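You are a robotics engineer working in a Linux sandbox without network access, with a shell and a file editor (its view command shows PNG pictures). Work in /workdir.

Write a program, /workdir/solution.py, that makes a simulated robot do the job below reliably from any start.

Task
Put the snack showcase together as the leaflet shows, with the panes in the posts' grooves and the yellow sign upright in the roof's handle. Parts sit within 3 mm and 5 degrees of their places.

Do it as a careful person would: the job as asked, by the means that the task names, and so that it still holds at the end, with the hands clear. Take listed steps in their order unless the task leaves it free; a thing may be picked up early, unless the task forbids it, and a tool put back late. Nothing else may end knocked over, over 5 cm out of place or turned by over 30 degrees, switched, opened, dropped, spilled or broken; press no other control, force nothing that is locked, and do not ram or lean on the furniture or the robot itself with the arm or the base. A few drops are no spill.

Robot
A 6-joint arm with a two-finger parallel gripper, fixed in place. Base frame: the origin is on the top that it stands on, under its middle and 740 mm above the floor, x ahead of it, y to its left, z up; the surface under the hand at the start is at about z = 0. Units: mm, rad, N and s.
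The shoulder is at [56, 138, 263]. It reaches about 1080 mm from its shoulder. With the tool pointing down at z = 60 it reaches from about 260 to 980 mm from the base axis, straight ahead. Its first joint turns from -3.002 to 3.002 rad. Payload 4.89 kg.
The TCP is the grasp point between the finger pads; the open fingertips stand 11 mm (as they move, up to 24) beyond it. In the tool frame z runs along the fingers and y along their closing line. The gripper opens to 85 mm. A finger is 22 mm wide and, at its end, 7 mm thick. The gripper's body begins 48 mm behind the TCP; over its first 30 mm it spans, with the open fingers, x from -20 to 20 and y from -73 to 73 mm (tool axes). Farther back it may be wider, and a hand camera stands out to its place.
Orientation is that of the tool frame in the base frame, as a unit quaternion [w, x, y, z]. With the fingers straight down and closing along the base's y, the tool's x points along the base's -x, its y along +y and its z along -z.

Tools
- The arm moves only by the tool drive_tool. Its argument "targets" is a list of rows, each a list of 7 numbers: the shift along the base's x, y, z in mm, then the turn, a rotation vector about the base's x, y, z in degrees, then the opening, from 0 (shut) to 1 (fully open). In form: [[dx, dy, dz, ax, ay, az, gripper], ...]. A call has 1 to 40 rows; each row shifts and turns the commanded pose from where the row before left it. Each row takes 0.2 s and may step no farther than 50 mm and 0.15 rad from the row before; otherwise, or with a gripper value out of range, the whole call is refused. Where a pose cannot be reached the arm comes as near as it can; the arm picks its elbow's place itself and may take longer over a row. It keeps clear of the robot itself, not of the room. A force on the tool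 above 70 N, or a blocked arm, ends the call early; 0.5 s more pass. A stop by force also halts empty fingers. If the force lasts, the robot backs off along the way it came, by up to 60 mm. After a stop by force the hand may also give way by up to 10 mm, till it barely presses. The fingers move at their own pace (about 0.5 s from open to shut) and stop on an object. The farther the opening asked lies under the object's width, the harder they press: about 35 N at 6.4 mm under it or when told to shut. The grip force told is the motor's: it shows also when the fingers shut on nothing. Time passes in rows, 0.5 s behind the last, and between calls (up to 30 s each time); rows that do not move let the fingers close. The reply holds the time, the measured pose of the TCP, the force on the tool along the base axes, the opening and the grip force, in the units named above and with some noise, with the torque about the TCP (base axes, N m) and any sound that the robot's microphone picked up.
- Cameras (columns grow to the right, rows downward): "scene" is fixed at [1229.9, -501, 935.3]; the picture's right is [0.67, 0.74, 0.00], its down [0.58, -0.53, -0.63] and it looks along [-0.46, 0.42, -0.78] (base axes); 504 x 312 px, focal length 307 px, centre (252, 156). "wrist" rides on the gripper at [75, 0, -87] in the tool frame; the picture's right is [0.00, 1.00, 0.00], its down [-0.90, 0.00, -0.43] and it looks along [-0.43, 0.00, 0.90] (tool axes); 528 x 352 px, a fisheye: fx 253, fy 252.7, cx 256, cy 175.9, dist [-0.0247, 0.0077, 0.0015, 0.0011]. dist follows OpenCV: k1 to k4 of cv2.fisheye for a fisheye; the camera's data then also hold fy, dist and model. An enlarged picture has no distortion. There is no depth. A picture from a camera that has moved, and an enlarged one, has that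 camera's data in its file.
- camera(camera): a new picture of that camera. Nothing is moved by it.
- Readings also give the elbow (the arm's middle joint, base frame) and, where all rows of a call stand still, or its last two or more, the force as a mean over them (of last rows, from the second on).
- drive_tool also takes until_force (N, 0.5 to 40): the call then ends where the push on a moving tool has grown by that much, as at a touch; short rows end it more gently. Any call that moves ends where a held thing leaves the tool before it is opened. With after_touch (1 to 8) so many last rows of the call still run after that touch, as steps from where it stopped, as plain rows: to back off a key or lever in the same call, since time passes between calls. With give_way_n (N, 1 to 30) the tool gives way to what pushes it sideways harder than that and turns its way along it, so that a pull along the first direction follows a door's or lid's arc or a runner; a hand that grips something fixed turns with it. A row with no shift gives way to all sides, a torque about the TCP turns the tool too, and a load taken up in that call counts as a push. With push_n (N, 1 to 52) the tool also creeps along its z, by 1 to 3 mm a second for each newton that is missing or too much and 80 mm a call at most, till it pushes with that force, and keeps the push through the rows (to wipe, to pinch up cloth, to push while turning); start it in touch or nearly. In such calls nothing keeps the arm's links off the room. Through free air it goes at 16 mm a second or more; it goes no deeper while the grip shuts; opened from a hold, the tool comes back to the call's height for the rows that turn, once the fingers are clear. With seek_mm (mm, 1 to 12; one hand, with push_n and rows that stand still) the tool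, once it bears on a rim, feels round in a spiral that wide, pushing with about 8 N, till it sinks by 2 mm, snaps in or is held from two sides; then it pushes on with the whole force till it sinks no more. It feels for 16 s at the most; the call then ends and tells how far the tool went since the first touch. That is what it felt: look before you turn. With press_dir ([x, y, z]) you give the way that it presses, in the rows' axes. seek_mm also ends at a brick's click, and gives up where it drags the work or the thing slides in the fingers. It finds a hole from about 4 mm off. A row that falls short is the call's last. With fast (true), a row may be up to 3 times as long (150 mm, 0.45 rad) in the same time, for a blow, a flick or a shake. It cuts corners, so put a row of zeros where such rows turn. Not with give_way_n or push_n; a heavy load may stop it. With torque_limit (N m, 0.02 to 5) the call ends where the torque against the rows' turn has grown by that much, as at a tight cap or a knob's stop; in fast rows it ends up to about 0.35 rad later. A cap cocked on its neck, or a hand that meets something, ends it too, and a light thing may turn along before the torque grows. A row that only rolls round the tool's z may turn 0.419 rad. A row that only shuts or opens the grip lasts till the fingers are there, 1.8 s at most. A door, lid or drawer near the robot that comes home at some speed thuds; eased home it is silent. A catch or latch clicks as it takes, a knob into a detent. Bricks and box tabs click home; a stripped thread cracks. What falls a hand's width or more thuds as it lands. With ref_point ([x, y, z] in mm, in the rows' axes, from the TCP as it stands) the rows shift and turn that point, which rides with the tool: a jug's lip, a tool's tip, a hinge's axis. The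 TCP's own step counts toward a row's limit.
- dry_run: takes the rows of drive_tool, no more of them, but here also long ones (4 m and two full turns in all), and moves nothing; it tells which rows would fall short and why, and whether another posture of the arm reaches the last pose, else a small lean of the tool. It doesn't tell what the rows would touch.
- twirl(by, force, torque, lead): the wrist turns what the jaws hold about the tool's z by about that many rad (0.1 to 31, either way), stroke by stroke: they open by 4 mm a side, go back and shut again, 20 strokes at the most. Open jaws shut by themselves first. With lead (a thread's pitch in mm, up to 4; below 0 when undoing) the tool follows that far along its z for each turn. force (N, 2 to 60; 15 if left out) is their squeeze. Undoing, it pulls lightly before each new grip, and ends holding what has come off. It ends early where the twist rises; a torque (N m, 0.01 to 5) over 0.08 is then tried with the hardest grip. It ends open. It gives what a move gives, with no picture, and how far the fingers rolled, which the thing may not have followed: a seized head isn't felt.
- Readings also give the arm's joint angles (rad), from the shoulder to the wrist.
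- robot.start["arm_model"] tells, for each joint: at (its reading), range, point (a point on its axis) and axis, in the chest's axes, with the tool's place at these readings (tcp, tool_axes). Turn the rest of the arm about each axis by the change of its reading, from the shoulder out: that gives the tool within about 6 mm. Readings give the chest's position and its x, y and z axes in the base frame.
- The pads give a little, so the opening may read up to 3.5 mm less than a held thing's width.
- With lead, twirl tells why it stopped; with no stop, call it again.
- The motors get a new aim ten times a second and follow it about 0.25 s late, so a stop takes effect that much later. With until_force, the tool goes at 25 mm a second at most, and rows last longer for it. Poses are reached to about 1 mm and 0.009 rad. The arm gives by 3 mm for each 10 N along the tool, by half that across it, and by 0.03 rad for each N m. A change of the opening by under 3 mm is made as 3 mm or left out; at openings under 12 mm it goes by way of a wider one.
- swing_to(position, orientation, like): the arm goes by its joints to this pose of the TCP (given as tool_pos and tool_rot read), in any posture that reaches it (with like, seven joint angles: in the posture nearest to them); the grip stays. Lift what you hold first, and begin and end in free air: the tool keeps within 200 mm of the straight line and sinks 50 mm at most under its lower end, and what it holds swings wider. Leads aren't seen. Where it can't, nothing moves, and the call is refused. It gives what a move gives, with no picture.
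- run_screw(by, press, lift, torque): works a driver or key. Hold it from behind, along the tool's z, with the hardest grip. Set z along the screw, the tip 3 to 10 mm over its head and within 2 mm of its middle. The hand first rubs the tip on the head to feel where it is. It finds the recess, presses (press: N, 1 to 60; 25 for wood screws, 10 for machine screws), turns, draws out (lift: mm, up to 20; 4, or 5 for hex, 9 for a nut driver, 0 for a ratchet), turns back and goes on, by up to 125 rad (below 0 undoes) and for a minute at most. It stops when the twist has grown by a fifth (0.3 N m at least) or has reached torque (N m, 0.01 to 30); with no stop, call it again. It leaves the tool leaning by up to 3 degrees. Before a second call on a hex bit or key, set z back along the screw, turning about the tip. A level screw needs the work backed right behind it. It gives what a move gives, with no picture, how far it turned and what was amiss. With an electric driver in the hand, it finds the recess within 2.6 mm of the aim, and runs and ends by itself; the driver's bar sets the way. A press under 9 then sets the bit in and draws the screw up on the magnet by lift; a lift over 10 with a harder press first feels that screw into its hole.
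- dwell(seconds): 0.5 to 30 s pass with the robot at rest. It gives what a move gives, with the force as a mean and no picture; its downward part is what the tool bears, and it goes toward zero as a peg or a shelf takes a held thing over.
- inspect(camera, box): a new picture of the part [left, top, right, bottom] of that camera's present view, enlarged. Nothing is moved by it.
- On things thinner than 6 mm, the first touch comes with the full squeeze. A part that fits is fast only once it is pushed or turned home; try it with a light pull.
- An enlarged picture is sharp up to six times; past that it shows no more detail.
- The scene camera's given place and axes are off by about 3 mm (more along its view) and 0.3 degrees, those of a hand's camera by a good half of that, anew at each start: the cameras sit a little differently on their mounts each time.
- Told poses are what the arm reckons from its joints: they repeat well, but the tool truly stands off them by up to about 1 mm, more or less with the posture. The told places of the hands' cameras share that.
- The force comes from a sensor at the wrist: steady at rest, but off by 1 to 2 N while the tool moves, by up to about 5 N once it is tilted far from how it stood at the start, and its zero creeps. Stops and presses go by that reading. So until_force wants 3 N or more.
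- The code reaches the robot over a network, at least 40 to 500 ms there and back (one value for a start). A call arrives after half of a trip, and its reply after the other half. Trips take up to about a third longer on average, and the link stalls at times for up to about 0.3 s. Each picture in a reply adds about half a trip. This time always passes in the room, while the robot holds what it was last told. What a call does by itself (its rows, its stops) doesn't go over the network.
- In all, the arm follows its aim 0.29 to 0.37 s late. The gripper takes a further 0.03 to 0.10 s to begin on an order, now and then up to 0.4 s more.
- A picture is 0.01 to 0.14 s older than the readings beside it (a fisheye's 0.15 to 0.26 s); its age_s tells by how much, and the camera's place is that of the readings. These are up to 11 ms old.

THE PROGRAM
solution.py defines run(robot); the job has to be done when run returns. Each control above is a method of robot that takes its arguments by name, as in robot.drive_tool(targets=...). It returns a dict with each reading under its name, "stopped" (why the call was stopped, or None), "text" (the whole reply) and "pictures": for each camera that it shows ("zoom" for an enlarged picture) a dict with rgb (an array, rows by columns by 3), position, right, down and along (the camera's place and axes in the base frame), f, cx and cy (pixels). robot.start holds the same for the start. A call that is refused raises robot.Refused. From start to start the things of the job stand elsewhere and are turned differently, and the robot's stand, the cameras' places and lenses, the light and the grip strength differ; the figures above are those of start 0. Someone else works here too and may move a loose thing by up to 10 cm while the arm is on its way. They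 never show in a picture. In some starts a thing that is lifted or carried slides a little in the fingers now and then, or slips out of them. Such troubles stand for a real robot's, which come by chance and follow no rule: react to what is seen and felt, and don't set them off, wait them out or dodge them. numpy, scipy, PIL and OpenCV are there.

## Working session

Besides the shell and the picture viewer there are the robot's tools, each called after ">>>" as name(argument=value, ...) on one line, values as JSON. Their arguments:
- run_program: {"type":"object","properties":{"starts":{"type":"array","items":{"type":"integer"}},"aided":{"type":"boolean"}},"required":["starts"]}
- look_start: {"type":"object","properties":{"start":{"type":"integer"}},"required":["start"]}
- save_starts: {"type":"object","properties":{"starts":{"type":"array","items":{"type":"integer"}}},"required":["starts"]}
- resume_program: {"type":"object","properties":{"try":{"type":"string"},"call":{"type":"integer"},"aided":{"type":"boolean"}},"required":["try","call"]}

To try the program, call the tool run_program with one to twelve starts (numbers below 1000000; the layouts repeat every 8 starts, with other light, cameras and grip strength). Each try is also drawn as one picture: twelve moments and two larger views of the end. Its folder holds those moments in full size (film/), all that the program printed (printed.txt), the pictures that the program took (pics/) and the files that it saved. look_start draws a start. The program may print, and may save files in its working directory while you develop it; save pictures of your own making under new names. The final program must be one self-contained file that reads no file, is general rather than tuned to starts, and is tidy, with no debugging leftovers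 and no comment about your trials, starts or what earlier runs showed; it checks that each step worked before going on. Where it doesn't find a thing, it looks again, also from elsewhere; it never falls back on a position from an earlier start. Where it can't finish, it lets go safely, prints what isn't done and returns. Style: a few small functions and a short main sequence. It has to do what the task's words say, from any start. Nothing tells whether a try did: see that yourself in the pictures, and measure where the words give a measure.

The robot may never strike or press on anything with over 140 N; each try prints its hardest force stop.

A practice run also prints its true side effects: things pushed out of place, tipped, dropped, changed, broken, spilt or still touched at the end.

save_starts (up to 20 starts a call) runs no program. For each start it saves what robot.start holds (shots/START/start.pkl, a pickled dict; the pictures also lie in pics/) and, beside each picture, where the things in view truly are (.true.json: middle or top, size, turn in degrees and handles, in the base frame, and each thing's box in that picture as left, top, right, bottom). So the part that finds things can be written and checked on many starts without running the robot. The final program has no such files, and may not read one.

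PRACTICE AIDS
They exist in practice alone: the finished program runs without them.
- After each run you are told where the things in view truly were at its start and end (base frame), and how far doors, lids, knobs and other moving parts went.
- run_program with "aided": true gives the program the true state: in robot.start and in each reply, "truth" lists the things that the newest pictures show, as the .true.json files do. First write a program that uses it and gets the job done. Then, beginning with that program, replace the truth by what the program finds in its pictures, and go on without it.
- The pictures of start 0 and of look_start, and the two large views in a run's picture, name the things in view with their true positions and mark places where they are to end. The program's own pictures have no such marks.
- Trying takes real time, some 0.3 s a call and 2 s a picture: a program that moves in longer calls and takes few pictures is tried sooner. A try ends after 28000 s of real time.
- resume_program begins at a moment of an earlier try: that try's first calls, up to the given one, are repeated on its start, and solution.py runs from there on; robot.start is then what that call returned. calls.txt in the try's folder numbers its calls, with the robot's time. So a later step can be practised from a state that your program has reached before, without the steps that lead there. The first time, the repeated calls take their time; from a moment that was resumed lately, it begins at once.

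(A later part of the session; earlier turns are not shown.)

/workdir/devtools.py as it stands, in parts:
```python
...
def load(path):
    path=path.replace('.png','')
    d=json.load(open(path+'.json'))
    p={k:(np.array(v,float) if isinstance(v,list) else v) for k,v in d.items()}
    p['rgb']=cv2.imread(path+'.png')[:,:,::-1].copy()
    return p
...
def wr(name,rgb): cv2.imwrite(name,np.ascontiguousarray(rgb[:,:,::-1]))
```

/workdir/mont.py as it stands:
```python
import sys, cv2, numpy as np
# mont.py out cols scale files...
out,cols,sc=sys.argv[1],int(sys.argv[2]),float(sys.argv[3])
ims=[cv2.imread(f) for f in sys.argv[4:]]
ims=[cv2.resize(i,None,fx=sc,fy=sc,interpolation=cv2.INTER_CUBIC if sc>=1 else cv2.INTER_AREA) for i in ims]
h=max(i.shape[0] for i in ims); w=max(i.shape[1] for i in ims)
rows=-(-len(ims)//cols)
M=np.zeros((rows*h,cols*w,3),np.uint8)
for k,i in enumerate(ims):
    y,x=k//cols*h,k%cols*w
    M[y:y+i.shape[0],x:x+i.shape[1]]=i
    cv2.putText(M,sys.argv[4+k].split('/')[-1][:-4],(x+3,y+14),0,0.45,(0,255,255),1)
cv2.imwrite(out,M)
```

View /workdir/tmp/b.png

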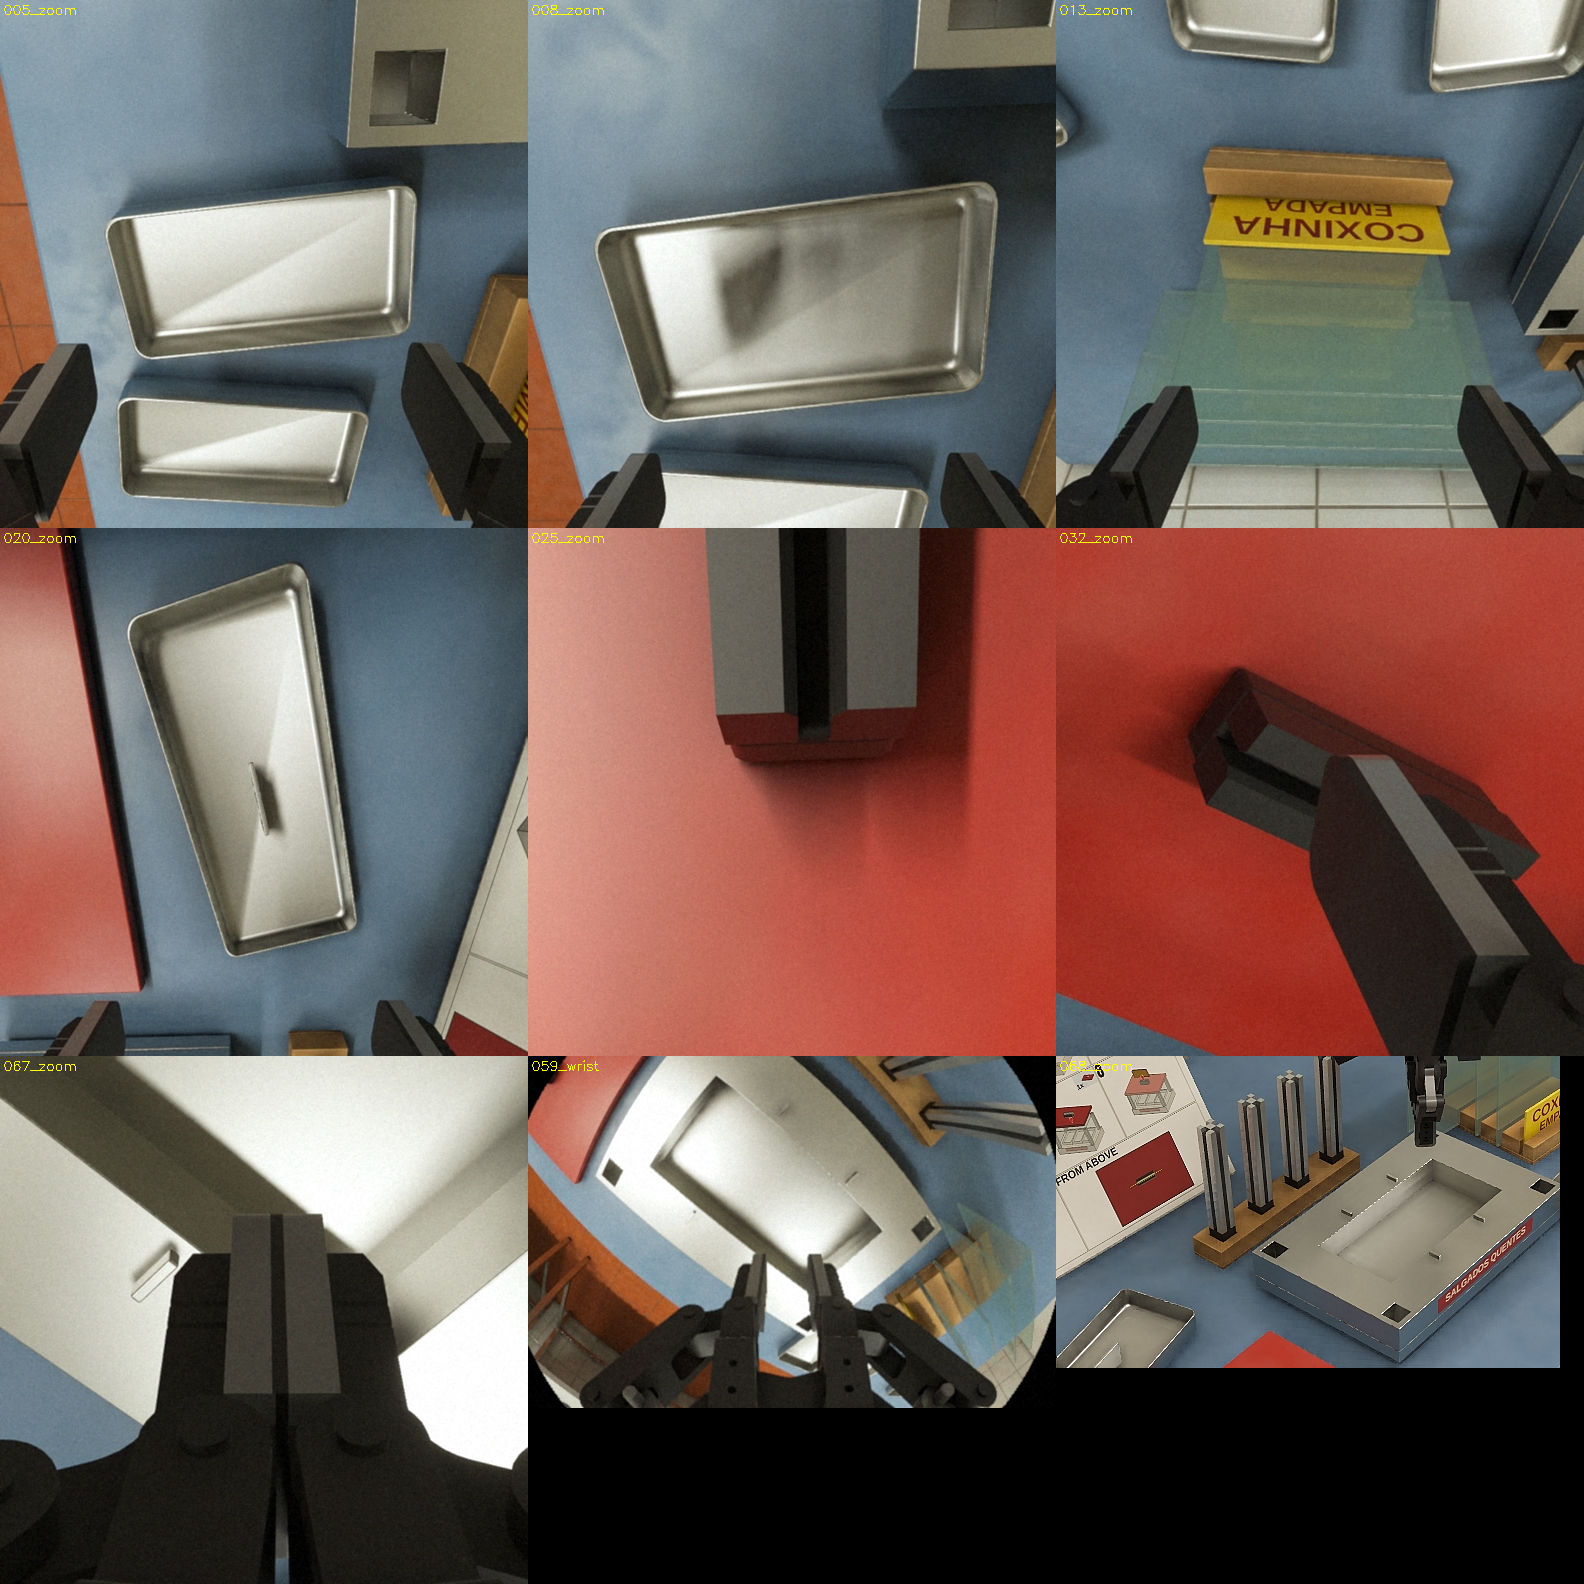

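```bash
cd /workdir
cat > lib_explore.py <<'EOF'
import numpy as np, cv2, pickle
from scipy.spatial.transform import Rotation as Rot
def qR(q): return Rot.from_quat([q[1],q[2],q[3],q[0]])
def down(yaw=0., tilt=0.):
    return Rot.from_euler('z',yaw,degrees=True)*Rot.from_euler('y',-tilt,degrees=True)*qR([0,0,1,0])
class Arm:
    def __init__(s,robot):
        s.r=robot; s.last=robot.start; s.g=1.0
    @property
    def p(s): return np.array(s.last['tool_pos'],float)
    @property
    def R(s): return qR(s.last['tool_rot'])
    def go(s,p=None,R=None,g=None,step=45,rest=0,**kw):
        p=s.p if p is None else np.array(p,float); R=s.R if R is None else R; g=s.g if g is None else g
        rv=(R*s.R.inv()).as_rotvec(); d=p-s.p
        n=int(max(1,np.ceil(np.linalg.norm(d)/step),np.ceil(np.linalg.norm(rv)/0.14)))
        rows=[[*map(float,d/n),*map(float,np.degrees(rv)/n),float(g)]]*n+[[0,0,0,0,0,0,float(g)]]*rest
        for i in range(0,len(rows),40):
            s.last=s.r.drive_tool(targets=rows[i:i+40],**kw)
            if s.last['stopped']: print('STOP',s.last['stopped']); break
        s.g=g
        return s.last
def save(name,rep):
    pickle.dump(rep,open(name+'.pkl','wb'))
def fish_project(pic,P):
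    d=np.asarray(P,float)-pic['position']; x,y,z=d@pic['right'],d@pic['down'],d@pic['along']
    if pic.get('model')!='fisheye': return np.stack([pic['f']*x/z+pic['cx'],pic['f']*y/z+pic['cy']],-1)
    r=np.hypot(x,y); th=np.arctan2(r,z); k=pic['dist']
    td=th*(1+k[0]*th**2+k[1]*th**4+k[2]*th**6+k[3]*th**8); s=td/np.maximum(r,1e-9)
    return np.stack([pic['f']*x*s+pic['cx'],pic['fy']*y*s+pic['cy']],-1)
def wrist_cam(rep):
    R=qR(rep['tool_rot']); 
    return dict(position=np.array(rep['tool_pos'])+R.apply([75,0,-87]),right=R.apply([0,1,0]),down=R.apply([-.9028,0,-.4301]),along=R.apply([-.4301,0,.9028]),f=253.,fy=252.7,cx=256.,cy=175.9,dist=[-0.0247,0.0077,0.0015,0.0011],model='fisheye')
def zoom_at(a,P,half,name=None):
    u,v=fish_project(wrist_cam(a.last),P)
    box=[int(max(0,u-half)),int(max(0,v-half)),int(min(527,u+half)),int(min(351,v+half))]
    r=a.r.inspect(camera='wrist',box=box)
    if name: save(name,dict(r,arm=a.last,box=box))
    return r
def snap(a,name):
    r=a.r.camera(camera='wrist'); save(name,dict(r,arm=a.last)); return r
def still(a,n=2):
    a.last=a.r.drive_tool(targets=[[0,0,0,0,0,0,a.g]]*n); return a.last
def show(t,r): print(t,r['t'],r['tool_pos'],r['tool_rot'],r['ft_force'],r['moment'],r['finger_gap'],r['gripper_force'],r['stopped'])
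def rz(yaw,v): return Rot.from_euler('z',yaw,degrees=True).apply(v)
EOF
cat lib_explore.py > solution.py; cat >> solution.py <<'EOF'
def run(robot):
    a=Arm(robot)
    T={}
    for t in robot.start['truth']['things'] if isinstance(robot.start['truth'],dict) else robot.start['truth']:
        T.setdefault(t['name'],[]).append(t)
    def get(n,i=0): return np.array(T[n][i]['centre']),T[n][i]['yaw']
    a.go([400,-100,430],down(0,-15),rest=2); snap(a,'s1')
    a.go([640,-100,430],down(0,0),rest=2); snap(a,'s2')
    a.go([860,-100,430],down(0,10),rest=2); snap(a,'s3')
    c,y=get('showcase base'); top=np.array([c[0],c[1],52])
    for k,(yaw,off,z) in enumerate([(0,55,330),(-90,55,260),(-135,55,330),(90,55,260)]):
        if k==3: a.go(top+[0,0,250],down(y,0))
        a.go(top+rz(y+yaw,[off if k!=1 and k!=3 else 35,0,z-52]),down(y+yaw,0),rest=3); zoom_at(a,top,125,f'b{k}')
    a.go(top+[0,0,250],down(y,0))
    a.go(top+rz(y,[130,-80,160]),down(y,0),rest=3); zoom_at(a,top+rz(y,[130,-80,0]),45,'sock')
    c,y=get('corner post',0); t=c+[0,0,80]
    a.go(t+[0,0,120],down(y,0))
    a.go(t+[0,0,45],down(y,0),rest=3); zoom_at(a,t,55,'post')
    a.go(t+[0,0,120],down(y,0))
    c,y=get('water pan'); a.go(c+[60,0,260],down(y,-20)); a.go(c+[20,0,140],down(y,-20),rest=3); snap(a,'pan')
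    a.go(c+[60,0,220],down(y,-20))
    c,y=get('showcase roof'); a.go(c+[60,0,220],down(y,-20)); a.go(c+[20,0,140],down(y,-20),rest=3); snap(a,'roof')
    a.go(c+[80,0,300],down(0,-30),rest=2); snap(a,'plate')
    c,y=get('snack tray',0); a.go([700,-200,320],down(0,0)); a.go(c+rz(y,[0,65,150]),down(y,0),rest=3); snap(a,'tray')
    a.go(a.p+[0,0,150])
    c,y=get('short pane',1); a.go(c+rz(y,[-20,0,220]),down(y,10),rest=3); zoom_at(a,c+[0,0,63],120,'panes'); 
    a.go(c+rz(y,[0,0,130]),down(y,20),rest=3); snap(a,'pane_pre')
    robot.inspect(camera='scene',box=[0,0,503,311])
EOF
```

```text
(no output)
```

>>> run_program(starts=[0,1,2,3,4,5,6,7], aided=true)

```text
start 0: the program ran to its end; ended at 61 s after 40 calls; force stops 0; side effects: none; picture: runs/006_start0/film.png
truly, at the start (base frame, mm): showcase base middle [602.0, -119.0, 29.0], turned -2.0 degrees; water pan middle [397.0, 60.0, 14.0], turned 1.0 degrees; snack tray middle [831.0, -202.0, 10.0], turned 0.0 degrees; snack tray middle [925.0, -163.0, 10.0], turned 3.0 degrees; snack tray middle [1075.0, -170.0, 10.0], turned -12.0 degrees; corner post middle [606.0, 34.0, 84.0], turned -1.0 degrees; corner post middle [666.0, 33.0, 84.0], turned -1.0 degrees; corner post middle [726.0, 31.0, 84.0], turned -1.0 degrees; corner post middle [786.0, 30.0, 84.0], turned -1.0 degrees; short pane middle [939.0, 37.0, 70.0], turned -26.0 degrees; short pane middle [953.0, 67.0, 70.0], turned -26.0 degrees; long pane middle [968.0, 96.0, 70.0], turned -26.0 degrees; long pane middle [982.0, 126.0, 70.0], turned -26.0 degrees; showcase roof middle [271.0, -141.0, 20.0], turned -6.0 degrees; snack sign middle [923.0, 6.0, 36.0], turned -26.0 degrees; post block middle [696.0, 32.0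, 12.0], turned -1.0 degrees
truly, at the end (base frame, mm): showcase base middle [602.0, -119.0, 29.0], turned -2.0 degrees; water pan middle [397.0, 60.0, 14.0], turned 1.0 degrees; snack tray middle [831.0, -202.0, 10.0], turned 0.0 degrees; snack tray middle [925.0, -163.0, 10.0], turned 3.0 degrees; snack tray middle [1075.0, -170.0, 10.0], turned -12.0 degrees; corner post middle [606.0, 34.0, 84.0], turned -1.0 degrees; corner post middle [666.0, 33.0, 84.0], turned -1.0 degrees; corner post middle [726.0, 31.0, 84.0], turned -1.0 degrees; corner post middle [786.0, 30.0, 84.0], turned -1.0 degrees; short pane middle [939.0, 37.0, 70.0], turned -26.0 degrees; short pane middle [953.0, 67.0, 70.0], turned -26.0 degrees; long pane middle [968.0, 96.0, 70.0], turned -26.0 degrees; long pane middle [982.0, 126.0, 70.0], turned -26.0 degrees; showcase roof middle [271.0, -141.0, 20.0], turned -6.0 degrees; snack sign middle [923.0, 6.0, 36.0], turned -26.0 degrees; pane stand middle [952.0, 65.0, 13.0], turned -26.0 degrees

start 1: the program ran to its end; ended at 62 s after 40 calls; force stops 0; side effects: none; picture: runs/006_start1/film.png
truly, at the start (base frame, mm): showcase base middle [599.0, -116.0, 29.0], turned 2.0 degrees; water pan middle [268.0, -2.0, 14.0], turned 15.0 degrees; snack tray middle [811.0, -232.0, 10.0], turned 6.0 degrees; snack tray middle [917.0, -243.0, 10.0], turned -5.0 degrees; snack tray middle [1079.0, -191.0, 10.0], turned 19.0 degrees; corner post middle [475.0, 49.0, 84.0], turned 1.0 degrees; corner post middle [535.0, 50.0, 84.0], turned 1.0 degrees; corner post middle [595.0, 51.0, 84.0], turned 1.0 degrees; corner post middle [655.0, 53.0, 84.0], turned 1.0 degrees; short pane middle [890.0, -72.0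, 70.0], turned -3.0 degrees; short pane middle [892.0, -39.0, 70.0], turned -3.0 degrees; long pane middle [894.0, -6.0, 70.0], turned -3.0 degrees; long pane middle [896.0, 27.0, 70.0], turned -3.0 degrees; showcase roof middle [261.0, -189.0, 20.0], turned 2.0 degrees; snack sign middle [888.0, -107.0, 36.0], turned -3.0 degrees; leaflet middle [376.0, 244.0, 133.0], turned -2.0 degrees
truly, at the end (base frame, mm): showcase base middle [599.0, -116.0, 29.0], turned 2.0 degrees; water pan middle [268.0, -2.0, 14.0], turned 15.0 degrees; snack tray middle [811.0, -232.0, 10.0], turned 6.0 degrees; snack tray middle [917.0, -243.0, 10.0], turned -5.0 degrees; snack tray middle [1079.0, -191.0, 10.0], turned 19.0 degrees; corner post middle [475.0, 49.0, 84.0], turned 1.0 degrees; corner post middle [535.0, 50.0, 84.0], turned 1.0 degrees; corner post middle [595.0, 51.0, 84.0], turned 1.0 degrees; corner post middle [655.0, 53.0, 84.0], turned 1.0 degrees; short pane middle [890.0, -72.0, 70.0], turned -3.0 degrees; short pane middle [892.0, -39.0, 70.0], turned -3.0 degrees; long pane middle [894.0, -6.0, 70.0], turned -3.0 degrees; long pane middle [896.0, 27.0, 70.0], turned -3.0 degrees; showcase roof middle [261.0, -189.0, 20.0], turned 2.0 degrees; snack sign middle [888.0, -107.0, 36.0], turned -3.0 degrees; pane stand middle [892.0, -41.0, 13.0], turned -3.0 degrees

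start 2: the program ran to its end; ended at 57 s after 40 calls; force stops 0; side effects: none; picture: runs/006_start2/film.png
truly, at the start (base frame, mm): showcase base middle [600.0, -129.0, 29.0], turned 9.0 degrees; water pan middle [262.0, -13.0, 14.0], turned 1.0 degrees; snack tray middle [827.0, -242.0, 10.0], turned 0.0 degrees; snack tray middle [931.0, -235.0, 10.0], turned 1.0 degrees; snack tray middle [1066.0, -224.0, 10.0], turned -11.0 degrees; corner post middle [541.0, 53.0, 84.0], turned -4.0 degrees; corner post middle [601.0, 49.0, 84.0], turned -4.0 degrees; corner post middle [661.0, 45.0, 84.0], turned -4.0 degrees; corner post middle [721.0, 42.0, 84.0], turned -4.0 degrees; short pane middle [958.0, -55.0, 70.0], turned -9.0 degrees; short pane middle [963.0, -22.0, 70.0], turned -9.0 degrees; long pane middle [968.0, 11.0, 70.0], turned -9.0 degrees; long pane middle [973.0, 43.0, 70.0], turned -9.0 degrees; showcase roof middle [271.0, -184.0, 20.0], turned 2.0 degrees; snack sign middle [953.0, -89.0, 36.0], turned -9.0 degrees; leaflet middle [318.0, 222.0, 133.0], turned -6.0 degrees
truly, at the end (base frame, mm): showcase base middle [600.0, -129.0, 29.0], turned 9.0 degrees; water pan middle [262.0, -13.0, 14.0], turned 1.0 degrees; snack tray middle [827.0, -242.0, 10.0], turned 0.0 degrees; snack tray middle [931.0, -235.0, 10.0], turned 1.0 degrees; snack tray middle [1066.0, -224.0, 10.0], turned -11.0 degrees; corner post middle [541.0, 53.0, 84.0], turned -4.0 degrees; corner post middle [601.0, 49.0, 84.0], turned -4.0 degrees; corner post middle [661.0, 45.0, 84.0], turned -4.0 degrees; corner post middle [721.0, 42.0, 84.0], turned -4.0 degrees; short pane middle [958.0, -55.0, 70.0], turned -9.0 degrees; short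 pane middle [963.0, -22.0, 70.0], turned -9.0 degrees; long pane middle [968.0, 11.0, 70.0], turned -9.0 degrees; long pane middle [973.0, 43.0, 70.0], turned -9.0 degrees; showcase roof middle [271.0, -184.0, 20.0], turned 2.0 degrees; snack sign middle [953.0, -89.0, 36.0], turned -9.0 degrees; pane stand middle [963.0, -24.0, 13.0], turned -9.0 degrees

start 3: the program ran to its end; ended at 66 s after 40 calls; force stops 0; side effects: none; picture: runs/006_start3/film.png
truly, at the start (base frame, mm): showcase base middle [613.0, -68.0, 29.0], turned 0.0 degrees; water pan middle [319.0, 50.0, 14.0], turned 6.0 degrees; snack tray middle [816.0, -170.0, 10.0], turned 1.0 degrees; snack tray middle [916.0, -184.0, 10.0], turned -4.0 degrees; snack tray middle [1031.0, -201.0, 10.0], turned -8.0 degrees; corner post middle [578.0, 91.0, 84.0], turned 1.0 degrees; corner post middle [638.0, 93.0, 84.0], turned 1.0 degrees; corner post middle [698.0, 94.0, 84.0], turned 1.0 degrees; corner post middle [758.0, 95.0, 84.0], turned 1.0 degrees; short pane middle [943.0, 21.0, 70.0], turned -31.0 degrees; short pane middle [959.0, 49.0, 70.0], turned -31.0 degrees; long pane middle [976.0, 78.0, 70.0], turned -31.0 degrees; long pane middle [993.0, 106.0, 70.0], turned -31.0 degrees; showcase roof middle [254.0, -162.0, 20.0], turned 0.0 degrees; snack sign middle [925.0, -9.0, 36.0], turned -31.0 degrees; post block middle [668.0, 93.0, 12.0], turned 1.0 degrees
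truly, at the end (base frame, mm): showcase base middle [613.0, -68.0, 29.0], turned 0.0 degrees; water pan middle [319.0, 50.0, 14.0], turned 6.0 degrees; snack tray middle [816.0, -170.0, 10.0], turned 1.0 degrees; snack tray middle [916.0, -184.0, 10.0], turned -4.0 degrees; snack tray middle [1031.0, -201.0, 10.0], turned -8.0 degrees; corner post middle [578.0, 91.0, 84.0], turned 1.0 degrees; corner post middle [638.0, 93.0, 84.0], turned 1.0 degrees; corner post middle [698.0, 94.0, 84.0], turned 1.0 degrees; corner post middle [758.0, 95.0, 84.0], turned 1.0 degrees; short pane middle [943.0, 21.0, 70.0], turned -31.0 degrees; short pane middle [959.0, 49.0, 70.0], turned -31.0 degrees; long pane middle [976.0, 78.0, 70.0], turned -31.0 degrees; long pane middle [993.0, 106.0, 70.0], turned -31.0 degrees; showcase roof middle [254.0, -162.0, 20.0], turned 0.0 degrees; snack sign middle [925.0, -9.0, 36.0], turned -31.0 degrees; pane stand middle [958.0, 48.0, 13.0], turned -31.0 degrees

start 4: the program ran to its end; ended at 66 s after 40 calls; force stops 0; side effects: none; picture: runs/006_start4/film.png
truly, at the start (base frame, mm): showcase base middle [592.0, -176.0, 29.0], turned -9.0 degrees; water pan middle [298.0, -34.0, 14.0], turned -6.0 degrees; snack tray middle [816.0, -262.0, 10.0], turned -5.0 degrees; snack tray middle [915.0, -306.0, 10.0], turned 1.0 degrees; snack tray middle [1040.0, -283.0, 10.0], turned 22.0 degrees; corner post middle [576.0, 28.0, 84.0], turned -3.0 degrees; corner post middle [636.0, 25.0, 84.0], turned -3.0 degrees; corner post middle [696.0, 21.0, 84.0], turned -3.0 degrees; corner post middle [756.0, 18.0, 84.0], turned -3.0 degrees; short pane middle [917.0, -45.0, 70.0], turned -19.0 degrees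; short pane middle [927.0, -14.0, 70.0], turned -19.0 degrees; long pane middle [938.0, 18.0, 70.0], turned -19.0 degrees; long pane middle [948.0, 49.0, 70.0], turned -19.0 degrees; showcase roof middle [254.0, -238.0, 20.0], turned 6.0 degrees; snack sign middle [906.0, -78.0, 36.0], turned -19.0 degrees; post block middle [666.0, 23.0, 12.0], turned -3.0 degrees
truly, at the end (base frame, mm): showcase base middle [592.0, -176.0, 29.0], turned -9.0 degrees; water pan middle [298.0, -34.0, 14.0], turned -6.0 degrees; snack tray middle [816.0, -262.0, 10.0], turned -5.0 degrees; snack tray middle [915.0, -306.0, 10.0], turned 1.0 degrees; snack tray middle [1040.0, -283.0, 10.0], turned 22.0 degrees; corner post middle [576.0, 28.0, 84.0], turned -3.0 degrees; corner post middle [636.0, 25.0, 84.0], turned -3.0 degrees; corner post middle [696.0, 21.0, 84.0], turned -3.0 degrees; corner post middle [756.0, 18.0, 84.0], turned -3.0 degrees; short pane middle [917.0, -45.0, 70.0], turned -19.0 degrees; short pane middle [927.0, -14.0, 70.0], turned -19.0 degrees; long pane middle [938.0, 18.0, 70.0], turned -19.0 degrees; long pane middle [948.0, 49.0, 70.0], turned -19.0 degrees; showcase roof middle [254.0, -238.0, 20.0], turned 6.0 degrees; snack sign middle [906.0, -78.0, 36.0], turned -19.0 degrees; pane stand middle [927.0, -15.0, 13.0], turned -19.0 degrees

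start 5: the program ran to its end; ended at 62 s after 40 calls; force stops 0; side effects: none; picture: runs/006_start5/film.png
truly, at the start (base frame, mm): showcase base middle [605.0, -151.0, 29.0], turned 4.0 degrees; water pan middle [283.0, -17.0, 14.0], turned 0.0 degrees; snack tray middle [822.0, -222.0, 10.0], turned -9.0 degrees; snack tray middle [926.0, -222.0, 10.0], turned 1.0 degrees; snack tray middle [1054.0, -192.0, 10.0], turned -1.0 degrees; corner post middle [450.0, 43.0, 84.0], turned -12.0 degrees; corner post middle [508.0, 30.0, 84.0], turned -12.0 degrees; corner post middle [567.0, 18.0, 84.0], turned -12.0 degrees; corner post middle [626.0, 6.0, 84.0], turned -12.0 degrees; short pane middle [937.0, -17.0, 70.0], turned 14.0 degrees; short pane middle [929.0, 15.0, 70.0], turned 14.0 degrees; long pane middle [921.0, 47.0, 70.0], turned 14.0 degrees; long pane middle [914.0, 79.0, 70.0], turned 14.0 degrees; showcase roof middle [243.0, -205.0, 20.0], turned 4.0 degrees; snack sign middle [945.0, -51.0, 36.0], turned 14.0 degrees
truly, at the end (base frame, mm): showcase base middle [605.0, -151.0, 29.0], turned 4.0 degrees; water pan middle [283.0, -17.0, 14.0], turned 0.0 degrees; snack tray middle [822.0, -222.0, 10.0], turned -9.0 degrees; snack tray middle [926.0, -222.0, 10.0], turned 1.0 degrees; snack tray middle [1054.0, -192.0, 10.0], turned -1.0 degrees; corner post middle [567.0, 18.0, 84.0], turned -12.0 degrees; corner post middle [626.0, 6.0, 84.0], turned -12.0 degrees; short pane middle [937.0, -17.0, 70.0], turned 14.0 degrees; short pane middle [929.0, 15.0, 70.0], turned 14.0 degrees; long pane middle [921.0, 47.0, 70.0], turned 14.0 degrees; long pane middle [914.0, 79.0, 70.0], turned 14.0 degrees; showcase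 roof middle [243.0, -205.0, 20.0], turned 4.0 degrees; snack sign middle [945.0, -51.0, 36.0], turned 14.0 degrees; pane stand middle [930.0, 13.0, 13.0], turned 14.0 degrees; post block middle [538.0, 24.0, 12.0], turned -12.0 degrees

start 6: the program ran to its end; ended at 64 s after 40 calls; force stops 0; side effects: none; picture: runs/006_start6/film.png
truly, at the start (base frame, mm): showcase base middle [604.0, -165.0, 29.0], turned 4.0 degrees; water pan middle [295.0, -12.0, 14.0], turned 19.0 degrees; snack tray middle [819.0, -289.0, 10.0], turned 6.0 degrees; snack tray middle [927.0, -295.0, 10.0], turned -6.0 degrees; snack tray middle [1055.0, -252.0, 10.0], turned -13.0 degrees; corner post middle [446.0, -16.0, 84.0], turned 7.0 degrees; corner post middle [506.0, -9.0, 84.0], turned 7.0 degrees; corner post middle [565.0, -2.0, 84.0], turned 7.0 degrees; corner post middle [625.0, 5.0, 84.0], turned 7.0 degrees; short pane middle [860.0, -37.0, 70.0], turned -25.0 degrees; short pane middle [874.0, -7.0, 70.0], turned -25.0 degrees; long pane middle [888.0, 23.0, 70.0], turned -25.0 degrees; long pane middle [901.0, 53.0, 70.0], turned -25.0 degrees; showcase roof middle [283.0, -220.0, 20.0], turned 0.0 degrees; snack sign middle [846.0, -69.0, 36.0], turned -25.0 degrees
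truly, at the end (base frame, mm): showcase base middle [604.0, -165.0, 29.0], turned 4.0 degrees; water pan middle [295.0, -12.0, 14.0], turned 19.0 degrees; snack tray middle [819.0, -289.0, 10.0], turned 6.0 degrees; snack tray middle [927.0, -295.0, 10.0], turned -6.0 degrees; snack tray middle [1055.0, -252.0, 10.0], turned -13.0 degrees; corner post middle [446.0, -16.0, 84.0], turned 7.0 degrees; corner post middle [506.0, -9.0, 84.0], turned 7.0 degrees; corner post middle [565.0, -2.0, 84.0], turned 7.0 degrees; corner post middle [625.0, 5.0, 84.0], turned 7.0 degrees; short pane middle [860.0, -37.0, 70.0], turned -25.0 degrees; short pane middle [874.0, -7.0, 70.0], turned -25.0 degrees; long pane middle [888.0, 23.0, 70.0], turned -25.0 degrees; long pane middle [901.0, 53.0, 70.0], turned -25.0 degrees; showcase roof middle [283.0, -220.0, 20.0], turned 0.0 degrees; snack sign middle [846.0, -69.0, 36.0], turned -25.0 degrees; pane stand middle [873.0, -9.0, 13.0], turned -25.0 degrees

start 7: the program ran to its end; ended at 77 s after 40 calls; force stops 0; side effects: none; picture: runs/006_start7/film.png
truly, at the start (base frame, mm): showcase base middle [596.0, -165.0, 29.0], turned -9.0 degrees; water pan middle [247.0, -17.0, 14.0], turned -21.0 degrees; snack tray middle [822.0, -174.0, 10.0], turned -2.0 degrees; snack tray middle [920.0, -222.0, 10.0], turned 6.0 degrees; snack tray middle [1079.0, -201.0, 10.0], turned 12.0 degrees; corner post middle [522.0, 20.0, 84.0], turned 8.0 degrees; corner post middle [582.0, 28.0, 84.0], turned 8.0 degrees; corner post middle [641.0, 36.0, 84.0], turned 8.0 degrees; corner post middle [701.0, 45.0, 84.0], turned 8.0 degrees; short pane middle [913.0, 29.0, 70.0], turned 35.0 degrees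; short pane middle [894.0, 56.0, 70.0], turned 35.0 degrees; long pane middle [875.0, 83.0, 70.0], turned 35.0 degrees; long pane middle [856.0, 110.0, 70.0], turned 35.0 degrees; showcase roof middle [266.0, -212.0, 20.0], turned 1.0 degrees; snack sign middle [933.0, 0.0, 36.0], turned 35.0 degrees; post block middle [611.0, 32.0, 12.0], turned 8.0 degrees
truly, at the end (base frame, mm): showcase base middle [596.0, -165.0, 29.0], turned -9.0 degrees; water pan middle [247.0, -17.0, 14.0], turned -21.0 degrees; snack tray middle [822.0, -174.0, 10.0], turned -2.0 degrees; snack tray middle [920.0, -222.0, 10.0], turned 6.0 degrees; snack tray middle [1079.0, -201.0, 10.0], turned 12.0 degrees; corner post middle [522.0, 20.0, 84.0], turned 8.0 degrees; corner post middle [582.0, 28.0, 84.0], turned 8.0 degrees; corner post middle [641.0, 36.0, 84.0], turned 8.0 degrees; corner post middle [701.0, 45.0, 84.0], turned 8.0 degrees; short pane middle [913.0, 29.0, 70.0], turned 35.0 degrees; short pane middle [894.0, 56.0, 70.0], turned 35.0 degrees; long pane middle [875.0, 83.0, 70.0], turned 35.0 degrees; long pane middle [856.0, 110.0, 70.0], turned 35.0 degrees; showcase roof middle [266.0, -212.0, 20.0], turned 1.0 degrees; snack sign middle [933.0, 0.0, 36.0], turned 35.0 degrees; pane stand middle [895.0, 54.0, 13.0], turned 35.0 degrees
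```

```bash
cd /workdir; cat runs/006_start*/printed.txt; cat >> devtools.py <<'EOF'
import pickle
def pk(path):
    r=pickle.load(open(path,'rb')); p=list(r['pictures'].values())[0]; return p,r
def grid(ims,cols,sc=1.0):
    ims=[cv2.resize(i,None,fx=sc,fy=sc,interpolation=cv2.INTER_AREA if sc<1 else cv2.INTER_CUBIC) for i in ims]
    h=max(i.shape[0] for i in ims); w=max(i.shape[1] for i in ims); rows=-(-len(ims)//cols)
    M=np.zeros((rows*h,cols*w,3),np.uint8)
    for k,i in enumerate(ims):
        if i.ndim==2: i=np.dstack([i]*3)
        M[k//cols*h:k//cols*h+i.shape[0],k%cols*w:k%cols*w+i.shape[1]]=i
    return M
EOF
python3 - <<'EOF'
from devtools import *
wr('tmp/a.png',grid([pk(f'runs/006_start{s}/{n}.pkl')[0]['rgb'] for s in (0,7) for n in ('s1','s2','s3','pan','roof','plate','tray','pane_pre')][:15],3))
EOF
```

```text
(no output)
```

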